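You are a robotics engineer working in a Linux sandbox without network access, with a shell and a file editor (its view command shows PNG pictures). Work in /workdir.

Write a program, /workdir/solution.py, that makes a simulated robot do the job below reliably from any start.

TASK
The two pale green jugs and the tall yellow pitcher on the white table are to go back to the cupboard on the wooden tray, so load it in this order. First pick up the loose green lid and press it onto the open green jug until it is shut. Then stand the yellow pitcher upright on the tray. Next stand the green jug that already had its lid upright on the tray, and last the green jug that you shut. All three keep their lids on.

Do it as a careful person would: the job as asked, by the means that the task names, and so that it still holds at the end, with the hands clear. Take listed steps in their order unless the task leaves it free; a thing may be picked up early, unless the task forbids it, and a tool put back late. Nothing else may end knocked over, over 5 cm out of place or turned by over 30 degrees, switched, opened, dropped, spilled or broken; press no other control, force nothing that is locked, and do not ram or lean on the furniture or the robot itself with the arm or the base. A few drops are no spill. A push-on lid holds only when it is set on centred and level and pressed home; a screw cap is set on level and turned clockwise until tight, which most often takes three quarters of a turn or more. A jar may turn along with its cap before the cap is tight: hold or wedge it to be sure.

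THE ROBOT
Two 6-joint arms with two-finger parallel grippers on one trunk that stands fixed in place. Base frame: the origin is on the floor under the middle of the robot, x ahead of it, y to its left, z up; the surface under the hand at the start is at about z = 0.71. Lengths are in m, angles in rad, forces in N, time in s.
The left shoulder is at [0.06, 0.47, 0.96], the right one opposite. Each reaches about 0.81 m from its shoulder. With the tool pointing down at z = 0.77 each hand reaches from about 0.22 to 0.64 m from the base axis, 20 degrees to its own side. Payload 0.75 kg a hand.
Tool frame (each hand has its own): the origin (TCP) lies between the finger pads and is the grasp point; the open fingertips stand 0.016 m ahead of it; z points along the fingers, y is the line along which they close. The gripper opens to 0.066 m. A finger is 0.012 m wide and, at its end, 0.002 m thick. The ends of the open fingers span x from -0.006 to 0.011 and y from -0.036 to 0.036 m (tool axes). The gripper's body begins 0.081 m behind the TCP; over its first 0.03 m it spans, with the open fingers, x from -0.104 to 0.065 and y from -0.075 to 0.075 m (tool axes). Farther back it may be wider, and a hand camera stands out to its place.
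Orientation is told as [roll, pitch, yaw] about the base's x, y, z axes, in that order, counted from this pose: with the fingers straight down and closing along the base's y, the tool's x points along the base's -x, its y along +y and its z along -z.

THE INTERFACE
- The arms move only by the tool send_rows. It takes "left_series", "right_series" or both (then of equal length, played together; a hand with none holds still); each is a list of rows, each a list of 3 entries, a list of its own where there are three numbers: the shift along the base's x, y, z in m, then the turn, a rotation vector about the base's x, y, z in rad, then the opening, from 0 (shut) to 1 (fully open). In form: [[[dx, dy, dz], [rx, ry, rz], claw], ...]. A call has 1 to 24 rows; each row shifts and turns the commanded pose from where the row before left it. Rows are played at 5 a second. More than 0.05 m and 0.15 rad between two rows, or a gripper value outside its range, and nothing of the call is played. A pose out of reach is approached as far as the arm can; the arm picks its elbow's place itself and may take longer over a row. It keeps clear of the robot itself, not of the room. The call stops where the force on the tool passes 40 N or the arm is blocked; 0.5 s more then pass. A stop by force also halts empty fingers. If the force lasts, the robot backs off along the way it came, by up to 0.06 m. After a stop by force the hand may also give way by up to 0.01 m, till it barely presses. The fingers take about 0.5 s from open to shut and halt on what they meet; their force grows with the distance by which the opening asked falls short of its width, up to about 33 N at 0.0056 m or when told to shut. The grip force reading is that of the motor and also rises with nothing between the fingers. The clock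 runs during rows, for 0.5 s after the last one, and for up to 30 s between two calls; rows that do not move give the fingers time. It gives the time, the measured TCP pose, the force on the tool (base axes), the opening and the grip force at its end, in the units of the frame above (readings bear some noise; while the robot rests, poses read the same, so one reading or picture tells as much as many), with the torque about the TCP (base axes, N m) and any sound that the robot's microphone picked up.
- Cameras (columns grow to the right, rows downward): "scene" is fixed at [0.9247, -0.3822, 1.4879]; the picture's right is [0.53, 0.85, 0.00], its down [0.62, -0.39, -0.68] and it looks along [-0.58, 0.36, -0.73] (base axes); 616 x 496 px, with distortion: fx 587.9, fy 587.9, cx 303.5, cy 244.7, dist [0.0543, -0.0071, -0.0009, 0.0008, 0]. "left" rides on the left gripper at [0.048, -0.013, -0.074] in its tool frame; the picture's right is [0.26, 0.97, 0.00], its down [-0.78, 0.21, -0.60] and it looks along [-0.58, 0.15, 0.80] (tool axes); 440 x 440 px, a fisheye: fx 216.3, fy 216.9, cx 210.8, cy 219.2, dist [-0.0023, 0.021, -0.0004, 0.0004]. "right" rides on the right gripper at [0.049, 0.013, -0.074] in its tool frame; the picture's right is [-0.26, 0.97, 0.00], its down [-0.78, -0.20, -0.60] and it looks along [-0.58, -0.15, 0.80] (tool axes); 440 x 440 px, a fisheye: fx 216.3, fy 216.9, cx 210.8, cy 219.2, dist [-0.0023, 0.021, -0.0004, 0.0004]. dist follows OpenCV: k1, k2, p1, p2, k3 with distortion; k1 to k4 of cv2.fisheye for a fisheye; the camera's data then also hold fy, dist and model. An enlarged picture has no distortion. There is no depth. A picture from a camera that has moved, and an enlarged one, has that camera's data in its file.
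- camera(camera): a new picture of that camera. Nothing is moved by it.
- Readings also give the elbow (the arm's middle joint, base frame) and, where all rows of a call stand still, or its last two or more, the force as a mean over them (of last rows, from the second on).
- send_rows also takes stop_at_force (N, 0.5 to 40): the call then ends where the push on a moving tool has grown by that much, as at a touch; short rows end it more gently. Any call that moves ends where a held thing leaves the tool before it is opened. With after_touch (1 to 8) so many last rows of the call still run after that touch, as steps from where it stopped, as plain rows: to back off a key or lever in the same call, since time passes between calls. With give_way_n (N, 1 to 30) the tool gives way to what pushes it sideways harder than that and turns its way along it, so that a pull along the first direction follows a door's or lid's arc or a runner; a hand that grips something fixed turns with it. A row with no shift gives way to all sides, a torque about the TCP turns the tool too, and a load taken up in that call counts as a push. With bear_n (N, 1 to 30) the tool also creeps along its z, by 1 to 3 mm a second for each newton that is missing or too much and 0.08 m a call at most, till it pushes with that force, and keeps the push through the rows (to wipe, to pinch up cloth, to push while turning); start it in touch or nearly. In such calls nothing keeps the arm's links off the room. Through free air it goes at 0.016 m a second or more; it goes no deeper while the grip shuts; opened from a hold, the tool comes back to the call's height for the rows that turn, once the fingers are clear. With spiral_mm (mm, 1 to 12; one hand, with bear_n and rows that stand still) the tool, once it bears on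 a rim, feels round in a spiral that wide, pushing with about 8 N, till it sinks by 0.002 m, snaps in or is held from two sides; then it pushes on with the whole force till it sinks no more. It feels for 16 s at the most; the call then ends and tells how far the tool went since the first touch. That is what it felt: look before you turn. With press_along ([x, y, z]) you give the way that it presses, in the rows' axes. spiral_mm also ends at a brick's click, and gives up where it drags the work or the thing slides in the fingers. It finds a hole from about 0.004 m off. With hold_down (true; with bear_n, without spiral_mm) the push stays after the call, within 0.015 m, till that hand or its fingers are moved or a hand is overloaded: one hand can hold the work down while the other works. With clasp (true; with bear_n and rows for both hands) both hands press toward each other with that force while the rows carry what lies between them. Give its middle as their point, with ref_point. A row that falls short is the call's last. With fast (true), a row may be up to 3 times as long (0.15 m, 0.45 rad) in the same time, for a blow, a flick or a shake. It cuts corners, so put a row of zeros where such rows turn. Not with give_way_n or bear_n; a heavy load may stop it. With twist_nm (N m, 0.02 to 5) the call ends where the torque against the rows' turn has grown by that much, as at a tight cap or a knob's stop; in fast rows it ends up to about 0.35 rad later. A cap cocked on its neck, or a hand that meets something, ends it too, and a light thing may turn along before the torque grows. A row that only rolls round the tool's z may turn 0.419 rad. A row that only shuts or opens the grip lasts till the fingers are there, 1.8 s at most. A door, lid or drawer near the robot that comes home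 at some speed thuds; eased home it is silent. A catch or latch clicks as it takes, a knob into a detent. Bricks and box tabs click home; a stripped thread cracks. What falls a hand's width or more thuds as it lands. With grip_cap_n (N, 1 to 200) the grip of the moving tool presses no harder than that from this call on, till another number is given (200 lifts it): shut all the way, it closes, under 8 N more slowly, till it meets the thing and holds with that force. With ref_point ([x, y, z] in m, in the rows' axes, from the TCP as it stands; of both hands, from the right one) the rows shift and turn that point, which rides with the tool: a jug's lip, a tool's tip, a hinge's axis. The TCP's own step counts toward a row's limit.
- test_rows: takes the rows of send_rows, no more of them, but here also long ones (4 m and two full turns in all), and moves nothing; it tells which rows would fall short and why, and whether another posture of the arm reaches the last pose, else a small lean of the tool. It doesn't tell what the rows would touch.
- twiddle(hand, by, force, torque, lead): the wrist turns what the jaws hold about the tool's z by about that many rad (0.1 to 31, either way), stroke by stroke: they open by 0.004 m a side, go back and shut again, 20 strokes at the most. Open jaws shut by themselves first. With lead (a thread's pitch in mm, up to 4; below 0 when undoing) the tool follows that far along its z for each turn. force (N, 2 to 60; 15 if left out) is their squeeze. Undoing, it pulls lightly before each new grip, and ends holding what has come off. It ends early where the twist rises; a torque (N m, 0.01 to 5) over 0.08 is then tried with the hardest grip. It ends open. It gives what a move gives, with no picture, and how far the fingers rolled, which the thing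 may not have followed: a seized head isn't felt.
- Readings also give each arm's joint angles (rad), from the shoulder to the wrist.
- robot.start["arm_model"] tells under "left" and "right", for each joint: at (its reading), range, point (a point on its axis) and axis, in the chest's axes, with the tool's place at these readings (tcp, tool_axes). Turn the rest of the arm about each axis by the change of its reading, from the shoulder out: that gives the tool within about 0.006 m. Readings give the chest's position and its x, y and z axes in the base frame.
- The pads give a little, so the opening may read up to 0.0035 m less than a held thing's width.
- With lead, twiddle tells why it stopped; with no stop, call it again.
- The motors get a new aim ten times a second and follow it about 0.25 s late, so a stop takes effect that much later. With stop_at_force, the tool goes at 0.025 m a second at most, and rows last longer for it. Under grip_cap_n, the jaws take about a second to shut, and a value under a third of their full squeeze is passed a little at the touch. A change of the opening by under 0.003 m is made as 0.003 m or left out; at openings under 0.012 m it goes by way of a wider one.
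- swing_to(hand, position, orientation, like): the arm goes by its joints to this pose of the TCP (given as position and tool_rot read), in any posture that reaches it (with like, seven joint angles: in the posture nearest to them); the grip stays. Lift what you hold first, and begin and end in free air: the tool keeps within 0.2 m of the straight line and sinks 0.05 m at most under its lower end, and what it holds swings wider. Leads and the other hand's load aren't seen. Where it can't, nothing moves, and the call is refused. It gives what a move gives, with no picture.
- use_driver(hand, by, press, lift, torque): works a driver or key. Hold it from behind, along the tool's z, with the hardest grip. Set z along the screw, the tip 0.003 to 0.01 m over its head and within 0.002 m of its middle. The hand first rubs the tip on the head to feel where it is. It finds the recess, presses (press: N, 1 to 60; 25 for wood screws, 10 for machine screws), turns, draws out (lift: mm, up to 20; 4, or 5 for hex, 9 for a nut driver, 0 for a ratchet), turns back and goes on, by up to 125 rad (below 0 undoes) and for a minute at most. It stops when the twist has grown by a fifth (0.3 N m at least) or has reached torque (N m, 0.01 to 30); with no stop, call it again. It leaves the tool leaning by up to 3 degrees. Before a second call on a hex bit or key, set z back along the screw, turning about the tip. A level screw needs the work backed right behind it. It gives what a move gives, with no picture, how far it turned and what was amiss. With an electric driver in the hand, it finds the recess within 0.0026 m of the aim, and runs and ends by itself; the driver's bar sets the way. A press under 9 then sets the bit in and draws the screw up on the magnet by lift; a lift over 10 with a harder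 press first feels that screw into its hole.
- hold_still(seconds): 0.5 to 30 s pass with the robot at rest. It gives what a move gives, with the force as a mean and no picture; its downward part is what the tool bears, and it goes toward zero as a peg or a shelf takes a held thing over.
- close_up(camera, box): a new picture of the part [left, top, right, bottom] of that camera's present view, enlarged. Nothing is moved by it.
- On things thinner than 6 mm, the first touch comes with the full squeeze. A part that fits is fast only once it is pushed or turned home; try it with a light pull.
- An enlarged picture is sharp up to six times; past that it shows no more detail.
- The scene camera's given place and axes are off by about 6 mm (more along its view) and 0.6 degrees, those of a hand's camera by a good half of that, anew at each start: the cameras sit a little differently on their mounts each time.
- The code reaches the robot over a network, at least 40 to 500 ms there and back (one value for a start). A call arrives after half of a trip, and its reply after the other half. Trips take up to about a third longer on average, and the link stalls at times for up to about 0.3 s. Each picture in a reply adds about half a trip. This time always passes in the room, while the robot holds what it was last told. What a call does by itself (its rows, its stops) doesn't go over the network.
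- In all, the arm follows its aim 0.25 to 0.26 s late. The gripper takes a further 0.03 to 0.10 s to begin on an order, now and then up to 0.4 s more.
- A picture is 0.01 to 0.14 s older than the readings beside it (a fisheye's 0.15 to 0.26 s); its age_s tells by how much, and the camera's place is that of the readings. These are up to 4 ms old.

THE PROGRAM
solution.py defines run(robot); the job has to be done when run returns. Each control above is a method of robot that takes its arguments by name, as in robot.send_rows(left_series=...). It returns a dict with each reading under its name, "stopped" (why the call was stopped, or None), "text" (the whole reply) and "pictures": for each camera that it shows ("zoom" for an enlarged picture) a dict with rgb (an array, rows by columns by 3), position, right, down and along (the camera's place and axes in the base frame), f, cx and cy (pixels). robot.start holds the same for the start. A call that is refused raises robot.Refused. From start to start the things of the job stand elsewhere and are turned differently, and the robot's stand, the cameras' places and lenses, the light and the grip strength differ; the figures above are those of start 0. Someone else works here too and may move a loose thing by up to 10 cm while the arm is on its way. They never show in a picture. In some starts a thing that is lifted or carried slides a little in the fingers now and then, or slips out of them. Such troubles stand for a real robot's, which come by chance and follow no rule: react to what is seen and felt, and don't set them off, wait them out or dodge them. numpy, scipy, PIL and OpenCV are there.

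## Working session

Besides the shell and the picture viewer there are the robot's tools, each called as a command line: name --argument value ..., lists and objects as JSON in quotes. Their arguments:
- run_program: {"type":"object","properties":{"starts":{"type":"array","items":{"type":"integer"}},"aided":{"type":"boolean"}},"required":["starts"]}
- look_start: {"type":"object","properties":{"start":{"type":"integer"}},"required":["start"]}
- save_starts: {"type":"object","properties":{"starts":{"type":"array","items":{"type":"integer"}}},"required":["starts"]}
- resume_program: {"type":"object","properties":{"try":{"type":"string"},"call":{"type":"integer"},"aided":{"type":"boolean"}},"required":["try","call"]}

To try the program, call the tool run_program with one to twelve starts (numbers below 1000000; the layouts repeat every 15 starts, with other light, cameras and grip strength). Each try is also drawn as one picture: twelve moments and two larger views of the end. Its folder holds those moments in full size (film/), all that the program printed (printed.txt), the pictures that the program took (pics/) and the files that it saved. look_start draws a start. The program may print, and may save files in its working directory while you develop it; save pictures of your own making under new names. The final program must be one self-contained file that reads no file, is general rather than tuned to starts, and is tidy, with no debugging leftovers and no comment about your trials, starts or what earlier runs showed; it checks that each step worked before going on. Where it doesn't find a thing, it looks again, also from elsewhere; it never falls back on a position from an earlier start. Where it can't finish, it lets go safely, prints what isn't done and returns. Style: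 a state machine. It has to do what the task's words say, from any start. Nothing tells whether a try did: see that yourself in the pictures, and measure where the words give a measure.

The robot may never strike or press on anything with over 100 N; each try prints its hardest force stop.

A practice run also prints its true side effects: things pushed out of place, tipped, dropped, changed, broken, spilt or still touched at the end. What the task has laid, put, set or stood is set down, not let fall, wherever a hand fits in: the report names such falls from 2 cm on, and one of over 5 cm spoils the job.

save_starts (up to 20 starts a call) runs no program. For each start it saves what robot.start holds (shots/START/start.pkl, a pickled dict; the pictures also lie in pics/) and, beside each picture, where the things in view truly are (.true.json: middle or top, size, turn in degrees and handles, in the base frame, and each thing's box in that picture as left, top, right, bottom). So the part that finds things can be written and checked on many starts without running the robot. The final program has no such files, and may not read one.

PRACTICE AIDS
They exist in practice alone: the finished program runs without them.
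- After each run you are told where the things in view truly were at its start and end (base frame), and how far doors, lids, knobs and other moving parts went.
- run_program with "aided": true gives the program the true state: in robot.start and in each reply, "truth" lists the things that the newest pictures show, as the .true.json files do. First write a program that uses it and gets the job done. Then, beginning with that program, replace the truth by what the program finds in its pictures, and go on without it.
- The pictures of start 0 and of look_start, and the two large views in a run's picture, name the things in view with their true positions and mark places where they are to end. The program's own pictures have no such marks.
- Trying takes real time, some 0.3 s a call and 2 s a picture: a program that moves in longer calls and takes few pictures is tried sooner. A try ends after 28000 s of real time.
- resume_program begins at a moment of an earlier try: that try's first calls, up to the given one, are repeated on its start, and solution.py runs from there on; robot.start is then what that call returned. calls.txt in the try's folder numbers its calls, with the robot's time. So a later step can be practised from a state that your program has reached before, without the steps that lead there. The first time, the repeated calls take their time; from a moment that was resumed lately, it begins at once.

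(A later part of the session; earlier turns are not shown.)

```bash
cd /workdir; cat dev/p0_doc.py dev/p1_base.py dev/p5_world.py
```

```text
"""Shuts the open jug with the loose lid, then stands the pitcher and both jugs on the tray.

The things are found by matching their outlines in the pictures of all three cameras. One filter keeps their
poses together with the errors of the arms and cameras, so that the hands go where the things are seen. The lid
is pinched by its rib; the vessels are carried by their handles, low and upright. Job is the state machine.
"""
from enum import Enum
from itertools import product

import cv2
import numpy as np
from scipy.spatial.transform import Rotation

TABLE_Z = 0.71
UP = np.array([0.0, 0.0, 1.0])
DOWN = np.diag([-1.0, 1.0, -1.0])


class Setback(Exception):
    """A step did not work out; the state machine decides how to go on."""


class Stall(Setback):
    """A stretched arm was stopped by a force reading that its own friction may have caused."""


# ---------------------------------------------------------------- geometry

def axis_turn(a, i, j):
    R = np.zeros(np.shape(a) + (3, 3)) + np.eye(3)
    R[..., i, i] = R[..., j, j] = np.cos(a)
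    R[..., j, i] = np.sin(a)
    R[..., i, j] = -np.sin(a)
    return R


def rot_y(a):
    return axis_turn(a, 2, 0)


def rot_z(a):
    return axis_turn(a, 0, 1)


def turn(vector):
    return Rotation.from_rotvec(vector).as_matrix()


def turn_vector(matrix):
    return Rotation.from_matrix(matrix).as_rotvec()


def wrap(a, period=2 * np.pi):
    return (a + period / 2) % period - period / 2


def norm(v):
    return np.sqrt(np.sum(np.square(v), axis=-1))


def unit(v):
    return v / (norm(v)[..., None] + 1e-12)


def grid(*axes):
    """All combinations of the values on these axes, as one flat array for each axis."""
    return [values.ravel() for values in np.meshgrid(*axes)]


class Pose:
    """A rigid placement, or an array of them: position p and rotation matrix R."""

    def __init__(self, p=(0, 0, 0), R=np.eye(3)):
        p, R = np.asarray(p, float), np.asarray(R, float)
        shape = np.broadcast_shapes(p.shape[:-1], R.shape[:-2])
        self.p, self.R = np.broadcast_to(p, shape + (3,)), np.broadcast_to(R, shape + (3, 3))

    @staticmethod
    def upright(x, y, z, yaw):
        return Pose(np.stack(np.broadcast_arrays(x, y, z), -1), rot_z(yaw))

    def __getitem__(self, index):
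        return Pose(self.p[index], self.R[index])

    def __matmul__(self, other):
        return Pose(self.p + (self.R @ other.p[..., None])[..., 0], self.R @ other.R)

    def __call__(self, points):
        """Carries points from this frame into the outer one."""
        return points @ np.swapaxes(self.R, -1, -2) + (self.p if self.p.ndim == 1 else self.p[..., None, :])

    def inverse(self):
        back = np.swapaxes(self.R, -1, -2)
        return Pose(-(back @ self.p[..., None])[..., 0], back)

    def shifted(self, shift):
        return Pose(self.p + shift, self.R)

    def nudged(self, step):
        """Shifted by step[:3] and turned about its own origin by step[3:]."""
        return Pose(self.p + step[..., :3], turn(step[..., 3:]) @ self.R)

    def offset_from(self, other):
        """The step that nudges other onto this pose."""
        return np.concatenate([self.p - other.p, turn_vector(self.R @ np.swapaxes(other.R, -1, -2))], -1)

    def line_to(self, other, count):
        return self.nudged(np.linspace(0, 1, count)[:, None] * other.offset_from(self))

    @property
    def yaw(self):
        return np.arctan2(self.R[..., 1, 0] - self.R[..., 0, 1], self.R[..., 0, 0] + self.R[..., 1, 1])


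def pointing(heading, lean, roll=0.0):
    """Tool axes with the fingers leaning from straight down toward a heading."""
    return rot_z(heading) @ rot_y(-np.asarray(lean)) @ DOWN @ rot_z(roll)

# ---------------------------------------------------------------- keeping track of the things

NAMES = {'pitcher': 'pitcher', 'tray': 'tray', 'lid': 'lid', 'lidded jug': 'shut jug', 'open jug': 'open jug'}
VESSELS = ['pitcher', 'lidded jug', 'open jug']  # in the order of loading
BLOCKS = ['scene', 'left', 'right', 'left lens', 'right lens', *NAMES]
SURE = 0.55  # share of an outline that has to lie on clear edges
STRAY = 0.1  # how far a thing that is missed may have been moved


def block(name):
    return slice(6 * BLOCKS.index(name), 6 * BLOCKS.index(name) + 6)


def standing(shift, spin):
    """Standard deviations for a thing that stands upright on a known surface."""
    return np.array([shift, shift, 2e-4, 1e-3, 1e-3, spin])


class Thing:
    """A thing's shape and rough pose: in the base frame, or in the tool frame of the hand that carries it."""

    def __init__(self, shape, anchor, carrier=None):
        self.shape, self.anchor, self.carrier = shape, anchor, carrier
        self.confirmed = self.turn_known = True
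        self.turn_votes = 0
        self.stray = 0.0  # how far from this pose it may be

    def miss(self):
        """Notes that the thing is not where it was, but probably near there."""
        self.confirmed, self.stray = False, STRAY


class World:
    """A Kalman filter over the things' poses, the joints' offsets and the cameras' mounting errors."""

    def __init__(self, link, arms):
        self.arms = arms
        self.shapes = dict(NAMES)
        self.things = {}
        self.focus = None  # the thing whose turn is checked anew in every picture
        self.strikes = dict.fromkeys(NAMES, 0)
        self.ruled_out = {}
        self.state = np.zeros(6 * len(BLOCKS))
        self.cov = np.diag(np.r_[[0.008] * 3, [0.011] * 3, [0.035] * 12, ([0.004] * 3 + [0.006] * 3) * 2,
                                 np.ones(6 * len(NAMES))] ** 2)
        pictures = link.robot.start['pictures']
        self.mounts = {s: arm.read_pose.inverse() @ View(pictures[s]).given for s, arm in arms.items()}
        self.last_joints = {s: arm.joints for s, arm in arms.items()}

    def put(self, name, pose, sigma, carrier=None):
        known = self.things[name].turn_known if name in self.things else True
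        self.things[name] = Thing(self.shapes[name], pose, carrier)
        self.things[name].turn_known = known
        at = block(name)
        self.state[at] = self.cov[at] = self.cov[:, at] = 0
        self.cov[at, at] = np.diag(sigma ** 2)

    def stand(self, name, sigma):
        """Takes a thing to stand upright on the surface under it."""
        pose = self.pose(name)
        self.put(name, Pose.upright(*pose.p[:2], self.floor(*pose.p[:2]), pose.yaw), sigma)

    def unclear(self):
        """The things whose place or turn is in doubt."""
        clear = [name for name, thing in self.things.items() if thing.confirmed and thing.turn_known]
        return [name for name in self.shapes if name not in clear]

    def strike(self, name):
        """Counts a look that left a thing in doubt. Every fifth rules its place out as a false sighting, or back in."""
        self.strikes[name] += 1
        if self.strikes[name] % 5 == 0:
            self.ruled_out[name] = [self.pose(name).p] if name in self.things else []
            self.things.pop(name, None)

    def shut_jug(self):
        """From now on the loose lid is a part of the jug that was open."""
        del self.shapes['lid'], self.things['lid']
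        self.shapes['open jug'] = self.things['open jug'].shape = 'shut jug'
        self.loosen('open jug', standing(0.003, 0.05))

    def loosen(self, name, sigma):
        self.cov[block(name), block(name)] += np.diag(np.square(sigma))

    def tool(self, side, state=None, view=None):
        """The true pose of a tool; a picture from its camera tells its reading at that moment."""
        arm = self.arms[side]
        offsets = (self.state if state is None else state)[..., block(side)]
        read = view.given @ self.mounts[side].inverse() if view and view.side == side else arm.read_pose
        q = np.delete(arm.reading('joint angles'), 2)
        return forward(side, q + offsets) @ forward(side, q).inverse() @ read

    def camera(self, view, state):
        if view.side is None:
            return view.given.nudged(state[..., block('scene')])
        return self.tool(view.side, state, view) @ self.mounts[view.side].nudged(state[..., block(f'{view.side} lens')])

    def pose(self, name, state=None, view=None):
        state = self.state if state is None else state
        if name == 'fingers':
            return self.tool(view.side, state, view)
        thing, error = self.things[name], state[..., block(name)]
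        if thing.carrier:
            return self.tool(thing.carrier, state, view) @ Pose().nudged(error) @ thing.anchor
        return thing.anchor.nudged(error)

    def grip(self, name):
        """The pose of a carried thing in the tool frame."""
        return Pose().nudged(self.state[block(name)]) @ self.things[name].anchor

    def in_tray(self, point, margin=0.0):
        """Whether a point lies over the tray, that far inside its edge."""
        return 'tray' in self.things and np.all(np.abs(self.pose('tray').inverse()(point)[:2]) < TRAY_HALF - margin)

    def floor(self, x, y):
        """The height of the surface at a place: the tray's floor or the table."""
        return TABLE_Z + TRAY_FLOOR * self.in_tray(np.array([x, y, TABLE_Z]))

    def stage(self, view, state):
        """Sets the view's camera and what hides things from it, and returns the scene for this state."""
        view.camera = self.camera(view, state)
        scene = {}
        for name, thing in self.things.items():
            parts = [part for part in SHAPES[thing.shape] if thing.turn_known or not part.pointer]
            scene[name] = parts, self.pose(name, state, view)
        balls = [arm_balls(s, arm.joints, arm.opening) for s, arm in self.arms.items() if s != view.side]
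        view.balls = np.vstack([b[0] for b in balls]), np.concatenate([b[1] for b in balls])
        if view.side:
            tool, opening = self.tool(view.side, state, view), self.arms[view.side].opening
            view.screens = [tool(part.vertices) for part in fingers(opening, True)]
            if opening > FULL_OPENING - 0.001:
                scene['fingers'] = fingers(opening), tool
        return scene

    def fit(self, view, names):
        """The state and covariance after matching the outlines of these things, and the support for each."""
        state, prior = self.state, np.linalg.inv(self.cov)
        information = prior
        for share in (1, 0.75, 0.5, 0.3, 0.15, 0.05):
            scene = self.stage(view, state)
            probes = state + 1e-6 * np.eye(len(state))
            by_camera = self.camera(view, probes).offset_from(view.camera).T / 1e-6
            by_thing = {n: self.pose(n, probes, view).offset_from(scene[n][1]).T / 1e-6 for n in names if n in scene}

            def terms(outline, pose, match):
                points, miss, slope, sigma = edge_misses(view, outline, pose, match)
                rows = np.c_[slope, np.cross(points - pose.p, slope)] @ by_thing[outline.name] \
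                    - np.c_[slope, np.cross(points - view.camera.p, slope)] @ by_camera
                return rows, miss, sigma

            matches, found = [], outlines(view, scene, names)
            for outline in (o for o in found if len(o.points)):
                pose = scene[outline.name][1]
                rows = terms(outline, pose, match_edges(view, outline, pose, 1))[0]
                doubt = np.sqrt(np.median(np.sum(rows @ self.cov * rows, 1)))
                reach = int(3 + share * min(3 * doubt, 30))
                matches.append((outline, reach, match_edges(view, outline, pose, reach)))
            for narrowing in (1, 0.5, 0.25):
                view.camera = self.camera(view, state)
                poses = {n: self.pose(n, state, view) for n in by_thing}
                information, gradient, hits = prior.copy(), prior @ (state - self.state), {}
                for outline, reach, match in matches:
                    rows, miss, sigma = terms(outline, poses[outline.name], match)
                    weight = (match[2] / (1 + (miss / (narrowing * reach + sigma)) ** 2) / sigma) ** 2
                    weight *= min(1, 25 / len(miss))
                    # A whole outline may look a little too large or shifted; such errors do not average out.
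                    common = np.c_[0.7 * sigma, 0.25 * match[1]]
                    spread = np.diag(1 / (weight + 1e-9)) + common @ common.T
                    weighted = np.linalg.solve(spread, rows).T
                    information += weighted @ rows
                    gradient += weighted @ miss
                    hits[outline] = np.sum(np.minimum(match[2] / 0.6, 1) * (np.abs(miss) < 0.5 + 2 * sigma))
                state = state - np.linalg.solve(information, gradient)
        return state, np.linalg.inv(information), {o.name: support(o.name, found, hits) for o in hits}

    def adopt(self, state, cov):
        self.state, self.cov = state, (cov + cov.T) / 2
        for side, arm in self.arms.items():
            arm.offsets = state[block(side)]

    def absorb(self, view, trusted=()):
        """Learns from a picture. Returns the things that it confirms, where they were or near there.

        It casts no doubt on the trusted things."""
        for side, arm in self.arms.items():
            self.loosen(side, np.full(6, 0.0003 + 0.003 * np.sqrt(min(1, norm(arm.joints - self.last_joints[side])))))
            self.last_joints[side] = arm.joints
        self.loosen('scene', np.full(6, 3e-4))
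        for name, thing in self.things.items():
            self.loosen(name, [0.001] * 3 + [0.01] * 3 if thing.carrier else [3e-4, 3e-4, 0, 0, 0, 0.005])
        names = [*self.things, 'fingers']
        state, cov, votes = self.fit(view, names)
        missed = [n for n, (share, size) in votes.items() if share < SURE]
        if missed:
            state, cov, _ = self.fit(view, [n for n in names if n not in missed])
        self.adopt(state, cov)
        seen = {n for n, (share, size) in votes.items() if share >= SURE and size >= 0.3}
        for name in self.shapes:
            thing, (share, size) = self.things.get(name), votes.get(name, (1, 0))
            if name not in {*seen, *trusted} and (not thing or thing.stray or share < SURE and size >= 0.25):
                if self.trace_slide(view, name) if thing and thing.carrier else self.search(view, name):
                    seen.add(name)
                elif thing and not thing.carrier and share < (0.15 if view.side else 0.4) and size >= 0.5:
                    thing.miss()
            if name in seen:
                thing = self.things[name]
                thing.confirmed, thing.stray = True, 0.0
                if not thing.carrier and (name == self.focus or not thing.turn_known):
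                    self.find_turn(view, name)
        return seen

    def trace_slide(self, view, name):
        """Looks for a carried thing that has slid in the fingers."""
        cov = self.cov.copy()
        self.loosen(name, [0.012] * 3 + [0.15] * 3)
        state, wider_cov, votes = self.fit(view, [name])
        found = votes.get(name, (0, 0))[0] >= SURE + 0.1
        self.adopt(*((state, wider_cov) if found else (self.state, cov)))
        return found

    def search(self, view, name):
        """Looks for a thing all over the picture, or near its last place if it has one."""
        shape, before = self.shapes[name], self.things.get(name)
        last = self.pose(name) if before else None
        others = [self.pose(n).p for n, t in self.things.items() if n not in (name, 'tray') and not t.carrier]

        def allowed(ground):
            free = np.all([norm((ground - p)[..., :2]) > 0.085 for p in others], 0)
            return free & (norm((ground - last.p)[..., :2]) < 0.06 + STRAY) if before else free

        self.stage(view, self.state)
        if name == 'tray':
            places = [place for place in [tray_candidate(view)] if place]
        else:
            places = [(*xy, last.yaw if before else 0) for xy in disc_candidates(view, shape, TABLE_Z + 0.004, allowed)]
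        saved, options = (self.state.copy(), self.cov.copy()), []
        for x, y, yaw in places:
            z = TABLE_Z if name == 'tray' else self.floor(x, y)
            self.put(name, Pose.upright(x, y, z, yaw), standing(0.012, 0.06))
            self.things[name].turn_known = name == 'tray'
            state, cov, votes = self.fit(view, [name])
            share, size = votes.get(name, (0, 0))
            fresh = all(norm(self.pose(name, state).p - p) > 0.03 for p in self.ruled_out.get(name, []))
            if fresh and share >= (0.8 if SHAPES[shape][0].cue == 'green' else 0.6) and size >= 0.4:
                options.append((share + 0.2 * size, self.things[name], state, cov))
        self.state, self.cov = saved
        self.things.pop(name, None)
        if options:
            _, self.things[name], state, cov = max(options, key=lambda option: option[0])
            self.adopt(state, cov)
        elif before:
            self.things[name] = before
        return bool(options)

    def find_turn(self, view, name):
        """Gathers votes for the direction of a handle or rib and settles on one that stands out."""
        thing = self.things[name]
        period = np.pi if name == 'lid' else 2 * np.pi
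        yaws = np.linspace(0, period, 36 if name == 'lid' else 90, endpoint=False)
        scene = self.stage(view, self.state)
        pose = scene[name][1]
        scene[name] = SHAPES[thing.shape], pose
        if name == 'lid' and view.focal[0] / norm(pose.p - view.camera.p) < 900:
            return
        thing.turn_votes = (0 if thing.turn_known else thing.turn_votes) + turn_scores(view, scene, name, yaws)
        best = np.argmax(thing.turn_votes)
        rival = thing.turn_votes[np.abs(wrap(yaws - yaws[best], period)) > 0.5].max()
        if thing.turn_votes[best] > max(rival, 0) + (0.015 if name == 'lid' else 0.03):
            thing.anchor = Pose(thing.anchor.p, rot_z(wrap(yaws[best] - pose.yaw, period)) @ thing.anchor.R)
            thing.turn_known = True
            self.loosen(name, standing(0, 0.06))
            self.adopt(*self.fit(view, [name])[:2])


def support(name, found, hits):
    """The share of a thing's visible outline that lies on clear edges, and the share of it that is in view."""
    hit, shown, hidden = np.sum([np.array([hits.get(o, 0), len(o.points), o.hidden])
                                 * (0.3 if o.part.cue in ('tint', 'shade') else 1) for o in found if o.name == name], 0)
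    return hit / shown, shown / (shown + hidden)
```

```bash
cd /workdir; cat dev/p2_arm.py; cat dev/t_faults.py dev/t_inj.py dev/t_dbg.py dev/st.sh
```

```text
# ---------------------------------------------------------------- the arms

MIRROR = {'left': -1, 'right': 1}
OTHER = {'left': 'right', 'right': 'left'}
UPPER_ARM, FOREARM, HAND, ELBOW_SKEW = 0.3059, 0.300, 0.200, 0.1974
JOINT_LOW = np.array([-3.054, -1.815, 0.035, -3.054, -1.833, -3.054])
JOINT_HIGH = np.array([3.054, 1.2217, 3.107, 3.054, 2.199, 3.054])
JOINT_STIFFNESS = np.array([43.0, 265.0, 227.0, 10.0, 37.0, 10.0])
JOINT_PLAY = np.array([[0.002, 0.012, 0.005, 0.002, 0.002, 0.002],  # the lag that friction causes at once
                       [0.001, 0.006, 0.001, 0.000, 0.001, 0.000]])  # and what it adds on a longer way
PARKED = np.array([-0.3, -0.6, 1.8, 0.0, 1.7, 0.0])
STRETCHED = 0.8  # below this elbow angle, the joints' friction reads as a large force on the tool
FULL_OPENING = 0.066


def shoulder(side):
    return np.array([0.06, -0.47 * MIRROR[side], 0.96])


def limbs(side, q):
    """The tool's pose, the elbow and the wrist at joint angles q."""
    s = MIRROR[side]
    base = rot_z(s * q[..., 0])
    elbow = shoulder(side) + (base @ rot_y(q[..., 1] + ELBOW_SKEW))[..., 2] * UPPER_ARM
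    fore = base @ rot_y(q[..., 1] + q[..., 2])
    wrist = elbow + fore[..., 2] * FOREARM
    R = fore @ rot_z(s * q[..., 3]) @ rot_y(q[..., 4]) @ rot_z(s * q[..., 5])
    return Pose(wrist + R[..., 2] * HAND, R), elbow, wrist


def forward(side, q):
    return limbs(side, q)[0]


def jacobian(side, q):
    return forward(side, q + 1e-5 * np.eye(6)).offset_from(forward(side, q)).T / 1e-5


def inverse(side, tool, bend):
    """Joint angles with the elbow up and the wrist bent to the side bend (1 or -1); NaN out of reach."""
    s = MIRROR[side]
    x, y, z = np.moveaxis(tool.p - tool.R[..., 2] * HAND - shoulder(side), -1, 0)
    span = np.sqrt(x * x + y * y + z * z)
    bearing, slope = np.arctan2(y, x), np.arctan2(np.hypot(x, y), z)
    with np.errstate(invalid='ignore'):
        upper = slope - np.arccos((UPPER_ARM ** 2 + span ** 2 - FOREARM ** 2) / (2 * UPPER_ARM * span))
        fore = slope + np.arccos((FOREARM ** 2 + span ** 2 - UPPER_ARM ** 2) / (2 * FOREARM * span))
    M = np.swapaxes(rot_z(bearing) @ rot_y(fore), -1, -2) @ tool.R
    return np.stack(np.broadcast_arrays(
        s * bearing, upper - ELBOW_SKEW, fore - upper + ELBOW_SKEW,
        s * np.arctan2(bend * M[..., 1, 2], bend * M[..., 0, 2]),
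        bend * np.arccos(np.clip(M[..., 2, 2], -1, 1)),
        s * np.arctan2(bend * M[..., 2, 1], -bend * M[..., 2, 0])), -1)


def within_limits(q):
    return np.all((q > JOINT_LOW) & (q < JOINT_HIGH), axis=-1)


def sag(q):
    return np.array([0, -0.008 - 0.022 * np.sin(q[1] + ELBOW_SKEW), -0.009, 0, 0, 0])


def paced(path, step):
    """Waypoints along a joint path, at most step apart and easing in and out."""
    along = np.r_[0, np.cumsum(np.abs(np.diff(path, axis=0) * [2, 2, 1.5, 1, 1, 0.7]).max(1) + 1e-9)]
    count = int(np.ceil(along[-1] / step)) + 2 * (along[-1] > step / 2)
    speed = np.minimum(np.minimum(np.arange(1, count + 1), np.arange(count, 0, -1)), 3)
    at = np.cumsum(speed) / speed.sum() * along[-1]
    return np.stack([np.interp(at, along, column) for column in path.T], 1)


class Link:
    """The line to the robot. It keeps the newest readings and what was heard."""

    def __init__(self, robot):
        self.robot = robot
        self.readings = dict(robot.start)
        self.sounds = ''

    def call(self, control, **arguments):
        try:
            reply = getattr(self.robot, control)(**arguments)
        except self.robot.Refused as refusal:
            raise Setback(f'{control} was refused: {refusal}')
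        self.readings.update(reply)
        self.sounds += str(reply.get('heard') or '')
        return reply


class Arm:
    """Drives one arm by its joint readings and makes up for its sag and friction."""

    def __init__(self, link, side):
        self.link, self.side = link, side
        self.claw = 1.0
        self.offsets = np.zeros(6)
        self.command = self.joints + sag(self.joints)
        self.sense = np.zeros((2, 6))  # the way each joint last went, which friction works against

    def reading(self, name):
        return self.link.readings[f'{self.side}_{name}']

    @property
    def read_pose(self):
        return Pose(self.reading('position'), Rotation.from_euler('xyz', self.reading('tool_rot')).as_matrix() @ DOWN)

    @property
    def joints(self):
        """The true joint angles: those read, refined by the finer pose reading, plus their offsets."""
        q = np.delete(self.reading('joint angles'), 2)
        scale = np.array([1, 1, 1, 0.2, 0.2, 0.2])
        J = jacobian(self.side, q) * scale[:, None]
        miss = self.read_pose.offset_from(forward(self.side, q)) * scale
        return q + np.linalg.solve(J.T @ J + 1e-3 * np.eye(6), J.T @ miss) + self.offsets

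    @property
    def bend(self):
        return np.sign(self.joints[4])

    @property
    def opening(self):
        return self.reading('gripper_width')

    @property
    def lag(self):
        """How far the command is ahead of the joints, beyond the usual sag and friction."""
        q = self.joints
        return self.command - q - sag(q) - np.sum(JOINT_PLAY * self.sense, 0)

    def strain(self, free_lag):
        """How much farther the command lies below the tool than it did in free air."""
        return jacobian(self.side, self.joints)[2] @ (free_lag - self.lag)

    def send(self, rows):
        for first in range(0, len(rows), 24):
            reply = self.link.call('send_rows', **{f'{self.side}_series': rows[first:first + 24]})
            if reply['stopped']:
                self.swing(self.joints)
                stalled = 'force' in reply['stopped'] and self.joints[2] < STRETCHED
                raise (Stall if stalled else Setback)(f'the {self.side} arm was stopped: {reply["stopped"]}')

    def swing(self, q):
        """Goes to the joint angles q by the joints themselves, which also sets the command afresh."""
        self.command, self.sense = q - self.offsets + sag(q), np.zeros((2, 6))
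        pose = forward(self.side, self.command)
        self.link.call('swing_to', hand=self.side, position=pose.p.tolist(),
                       orientation=Rotation.from_matrix(pose.R @ DOWN).as_euler('xyz').tolist(),
                       like=np.insert(self.command, 2, 0).tolist())

    def play(self, commands):
        """Sends joint commands as rows and checks that the arm keeps up with them."""
        for first in range(0, len(commands), 20):
            batch, rows = commands[first:first + 20], []
            poses = forward(self.side, np.vstack([self.command, batch]))
            for step in poses[1:].offset_from(poses[:-1]):
                count = int(max(norm(step[:3]) / 0.049, norm(step[3:]) / 0.149)) + 1
                rows += [[(step[:3] / count).tolist(), (step[3:] / count).tolist(), self.claw]] * count
            self.command = batch[-1]
            self.send(rows)
            if np.abs(self.lag).max() > 0.3:
                self.swing(self.joints)
                raise Setback(f'the {self.side} arm did not follow')

    def follow(self, path, step=0.06, resumes=3):
        """Goes from the present joint angles through those of the path; after a stall it goes on more slowly."""
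        q, lag, commands = self.joints, self.lag, []
        waypoints = paced(np.vstack([q, path]), step)
        for waypoint in waypoints:
            self.sense = np.clip(self.sense + (waypoint - q) / [[0.001], [0.015]], -1, 1)
            q = waypoint
            commands.append(q + lag + sag(q) + np.sum(JOINT_PLAY * self.sense, 0))
        try:
            self.play(np.array(commands))
        except Stall:
            if not resumes:
                raise
            self.follow(waypoints[np.argmin(norm(waypoints - self.joints)):], 0.7 * step, resumes - 1)

    def settle(self, goal, tolerance, tries=10):
        """Creeps on until the tool is within tolerance of where the joint angles goal put it."""
        for _ in range(tries):
            q = self.joints
            miss = forward(self.side, goal).offset_from(forward(self.side, q))
            if max(norm(miss[:3]), 0.15 * norm(miss[3:])) < tolerance:
                break
            self.follow(np.where(np.abs(goal - q) > 0.4 * tolerance * np.array([1, 1, 2, 3, 3, 5]), goal, q))

    def bear_down(self, force):
        """Pushes straight down harder by that many N."""
        self.play([self.command - force * jacobian(self.side, self.joints)[2] / JOINT_STIFFNESS])

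    def relax(self, free_lag):
        """Takes back whatever the arm pushes with."""
        self.play(self.command + np.outer([0.5, 1], free_lag - self.lag))

    def grip(self, opening):
        claw = float(np.clip(opening / FULL_OPENING, 0, 1))
        if claw != self.claw:
            self.claw = claw
            self.send([[[0, 0, 0], [0, 0, 0], claw]] * 2)
def mv(state,step,things,by,blind=0): return dict(kind='move',state=state,step=step,things=things.split(','),by=by,blind=blind)
def sl(state,step,open_,**k): return dict(kind='slip',state=state,step=step,open=open_,**k)
far=lambda s:dict(kind='far',side=s)
st=lambda k:dict(kind='stretch',k=k)
INJ={
3002:[mv('bring','lid','open jug',(-0.05,-0.06,0.3)),mv('take','pitcher','pitcher',(0.05,-0.04,0.0)),mv('lower','open jug','lidded jug',(-0.04,-0.03,0.0))],
3017:[far('left'),st(1)],3032:[st(1),mv('bring','lid','open jug',(-0.02,-0.04,0.0))],3015:[st(1.5)],3022:[mv('insert','lid','open jug',(0.0,-0.09,0.0))],
}

# ---- practice-only fault injection
import re as _re
_m=_re.search(r'start(\d+)',os.getcwd()); FAULTS=[dict(f) for f in INJ.get(int(_m.group(1)),[])] if _m else []
BLIND=[0]
def _wrap2(name):
    f=getattr(Job,name)
    def g(self):
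        CUR['sends']=0
        for x in FAULTS:
            if x['kind']=='move' and not x.get('done') and x['state']==name and x['step']==self.name:
                x['done']=1; step=np.array([*x['by'][:2],0,0,0,x['by'][2]]); print('   INJECT',x)
                for n in x['things']: self.world.things[n].anchor=self.world.things[n].anchor.nudged(step)
                BLIND[0]=x.get('blind',0)
        return f(self)
    setattr(Job,name,g)
for _s in State:
    if _s is not State.DONE: _wrap2(_s.value)
_obs=Job.observe
def _obs2(self,*a):
    if BLIND[0]: BLIND[0]-=1; print('   blind'); return True
    return _obs(self,*a)
Job.observe=_obs2
_send=Arm.send
def _send2(self,rows):
    CUR['sends']=CUR.get('sends',0)+1; job=CUR.get('job')
    for x in FAULTS:
        if x['kind']=='slip' and not x.get('done') and x['state']==CUR['state'] and x['step']==job.name and (len(rows)>=x['rows'] if 'rows' in x else CUR['sends']==x['send']):
            x['done']=1; print('   INJECT',x,len(rows)); k=int(len(rows)*x.get('at',0.6)); z=[0,0,0]
            if 'cap' in x:
                _send(self,rows[:k]+[[z,z,0]]); key=self.side+'_series'
                print('   weak',self.link.call('send_rows',grip_cap_n=x['cap'],**{key:[[z,z,0]]*x.get('long',2)})['stopped'],self.opening)
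                self.link.call('send_rows',grip_cap_n=200,**{key:[[z,z,0]]*3})
            else: _send(self,rows[:k]+[[z,z,0]]+[[z,z,x['open']/FULL_OPENING]]*x.get('long',2)+[[z,z,0]]*3)
            print('   width after slip',self.opening)
            if self.opening<0.002:
                self.swing(self.joints); raise Setback('injected: the thing left the tool')
            return _send(self,rows[k:])
    return _send(self,rows)
Arm.send=_send2
_bd=Arm.bear_down
def _bd2(self,f):
    for x in FAULTS:
        if x['kind']=='soft' and x['n']>0: x['n']-=1; return
    return _bd(self,f)
Arm.bear_down=_bd2
_hg=Planner.handle_grasps
Planner.handle_grasps=lambda self,name: [] if any(x['kind']=='rib' and x['step']==name for x in FAULTS) else _hg(self,name)
_lt=Planner.lid_turn
def _lt2(self,side,grip):
    if any(x['kind']=='far' and x['side']==side for x in FAULTS): return 0,1,-np.inf
    return _lt(self,side,grip)
Planner.lid_turn=_lt2
_comf=comfort
def comfort(q):
    c=_comf(q)
    return c+12*np.nan_to_num(np.maximum(STRETCHED-q[...,2].min(-1),0))*next((x['k'] for x in FAULTS if x['kind']=='stretch'),0)
_fol=Arm.follow
def _fol2(self,path,step=0.06,resumes=3):
    if resumes<3: print('   RESUME',resumes,np.round(self.joints,2),len(path))
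    return _fol(self,path,step,resumes)
Arm.follow=_fol2

# ---- practice-only logging
import pickle, copy, time, os
np.set_printoptions(suppress=True,linewidth=200,precision=4)
T0=time.time(); SNAPS=[]; TRACE=[]; CUR={'state':'start','n':0,'truth':[],'pic':None}
_call=Link.call
def _logged(self,control,**a):
    if time.time()-T0>WATCH-30: raise KeyboardInterrupt('practice watchdog')
    o=_call(self,control,**a); CUR['n']+=1
    if o.get('truth') is not None and control in('camera','close_up'): CUR['truth']=o['truth']
    if control in('camera','close_up'): CUR['pic']=list(o['pictures'].values())[0]
    else:
        job=CUR.get('job'); arm=job.arm if job else None
        if arm: TRACE.append(dict(n=CUR['n'],state=CUR['state'],t=o['time'],side=arm.side,q=arm.joints,cmd=arm.command.copy(),tool=job.tool.p,f=arm.reading('force'),w=arm.opening,heard=o.get('heard'),stopped=o['stopped'],off=arm.offsets.copy()))
        if o.get('heard'): print('   heard',o['heard'],'call',CUR['n'],'t',o['time'])
    return o
Link.call=_logged
Pose.tilt=property(lambda s:np.arccos(np.clip(s.R[...,2,2],-1,1)))
def true_pose(w,name):
    kind={'tray':'wooden tray','lid':'jug lid','pitcher':'pitcher'}.get(name,'jug'); p=w.pose(name); best=None
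    for t in CUR['truth']:
        if t['name']!=kind: continue
        y=np.radians(t['yaw']-(0 if name=='tray' else 90)); c=np.array(t['centre'],float)
        c[:2]-={'pitcher':0.021,'jug':0.0195}.get(kind,0)*np.array([np.cos(y),np.sin(y)]); c[2]-={'pitcher':0.116,'jug':0.0865,'jug lid':0.026,'wooden tray':0.031}[kind]
        if norm(c-p.p)<0.13 and(best is None or norm(c-p.p)<norm(best[0]-p.p)): best=(c,y,t.get('tilt',0))
    return best
def overlay(w,v,gain=1.5):
    sc=w.stage(v,w.state); im=np.clip(CUR['pic']['rgb']*gain,0,255).astype(np.uint8).copy()
    for o in outlines(v,sc,list(sc)):
        for p in v.project(sc[o.name][1](o.points)): cv2.circle(im,tuple(np.round(p*16).astype(int)),12,(255,0,0) if o.part.cue!='tint' else (0,0,255),-1,cv2.LINE_AA,4)
    return im
def snapshot(w):
    return dict(state=w.state.copy(),cov=w.cov.copy(),shapes=dict(w.shapes),things={n:dict(t.__dict__,anchor=(t.anchor.p.copy(),t.anchor.R.copy())) for n,t in w.things.items()},
      readings={k:v for k,v in w.arms['left'].link.readings.items() if k not in('pictures','truth','text','arm_model')},focus=w.focus,last=copy.deepcopy(w.last_joints),mounts={s:(m.p.copy(),m.R.copy()) for s,m in w.mounts.items()})
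_absorb=World.absorb
def _abs(self,view,trusted=()):
    snap=snapshot(self); t0=time.process_time(); seen=_absorb(self,view,trusted); k=len(SNAPS)
    pic=dict(CUR['pic']); pic['rgb']=cv2.imencode('.png',pic['rgb'])[1]
    SNAPS.append(dict(snap,pic=pic,side=view.side,truth=CUR['truth'],step=CUR['state'],seen=seen))
    cv2.imwrite('o%03d.jpg'%k,overlay(self,view)[...,::-1])
    o=[]
    for n in self.things:
        t=true_pose(self,n); p=self.pose(n); s=('+' if n in seen else '-')+{'lidded jug':'J','open jug':'O','lid':'L','tray':'T','pitcher':'P'}[n]+('' if self.things[n].turn_known else '?')
        if t is not None and (n in seen or self.things[n].carrier):
            d=(p.p-t[0])*1000; s+='(%.1f %.1f%s %.0f)'%(d[0],d[1],' z%.1f t%.1f/%.1f'%(d[2],np.degrees(p.tilt),t[2]) if self.things[n].carrier else '',np.degrees(wrap(p.yaw-t[1],np.pi if n in('lid','tray') else 2*np.pi)))
        o.append(s)
    print('  o%03d %s %.1fs'%(k,view.side or 'scene',time.process_time()-t0),' '.join(o))
    return seen
World.absorb=_abs
def _wrap(name):
    f=getattr(Job,name)
    def g(self):
        CUR['state']=name; CUR['job']=self; print('%s %s call %d t %.0f'%(name.upper(),self.name,CUR['n'],self.link.readings['time']),'w %.4f'%self.arm.opening if self.arm else '')
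        return f(self)
    setattr(Job,name,g)
for _s in State:
    if _s is not State.DONE: _wrap(_s.value)
_cg=Job.choose_grasp
def _cg2(self):
    g=_cg(self); print('   grasp',g.side,g.bend,'lean %.0f'%np.degrees(np.arccos(-g.hold.R[2,2])),'U' if g.hold.R[2,0]>0 else 'd','skew %.0f'%np.degrees((g.hold@g.grip).yaw),'rib' if norm(g.hold.p[:2])<.05 else 'handle','v %.1f'%g.value); return g
Job.choose_grasp=_cg2
_desc=Job.descend
def _desc2(self,*a):
    lag=self.arm.lag; r=_desc(self,*a); print('   descend below %.1f strain %.1f'%(r*1000,self.arm.strain(lag)*1000)); return r
Job.descend=_desc2
_run=run
def run(robot):
    import sys,io,traceback
    out=sys.stdout; sys.stdout=buf=open('log.txt','w',buffering=1)
    try: _run(robot)
    except BaseException: traceback.print_exc(file=buf)
    finally:
        sys.stdout=out; buf.close(); pickle.dump((SNAPS,TRACE),open('log.pkl','wb'))
        L=open('log.txt').read().splitlines(); print('\n'.join([l for l in L if l[:1].islower() or l.startswith(('Not','Trace'))][-8:]))
#!/bin/bash
# state sequences that differ from the plain one
N="STA SUR CHO STU REA TAK LIF BRI INS PRE REL CHO STU REA TAK LIF CAR LOW REL CHO STU REA TAK LIF CAR LOW REL CHO STU REA TAK LIF CAR LOW REL CHO SUR CHO LEA "
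for d in /workdir/runs/$1_start*; do q="$(grep '^[A-Z]' $d/log.txt | awk '{printf "%s ", substr($1,1,3)}')"; [ "$q" == "$N" ] && q=plain
echo "${d##*start}: $(grep -c '^  o' $d/log.txt) pics, snap $(grep -c snap $d/log.txt), $(grep descend $d/log.txt | awk '{printf "%s/%s ",$3,$5}') $q $(grep '^[a-z]' $d/log.txt | tr '\n' ';')"; done
```

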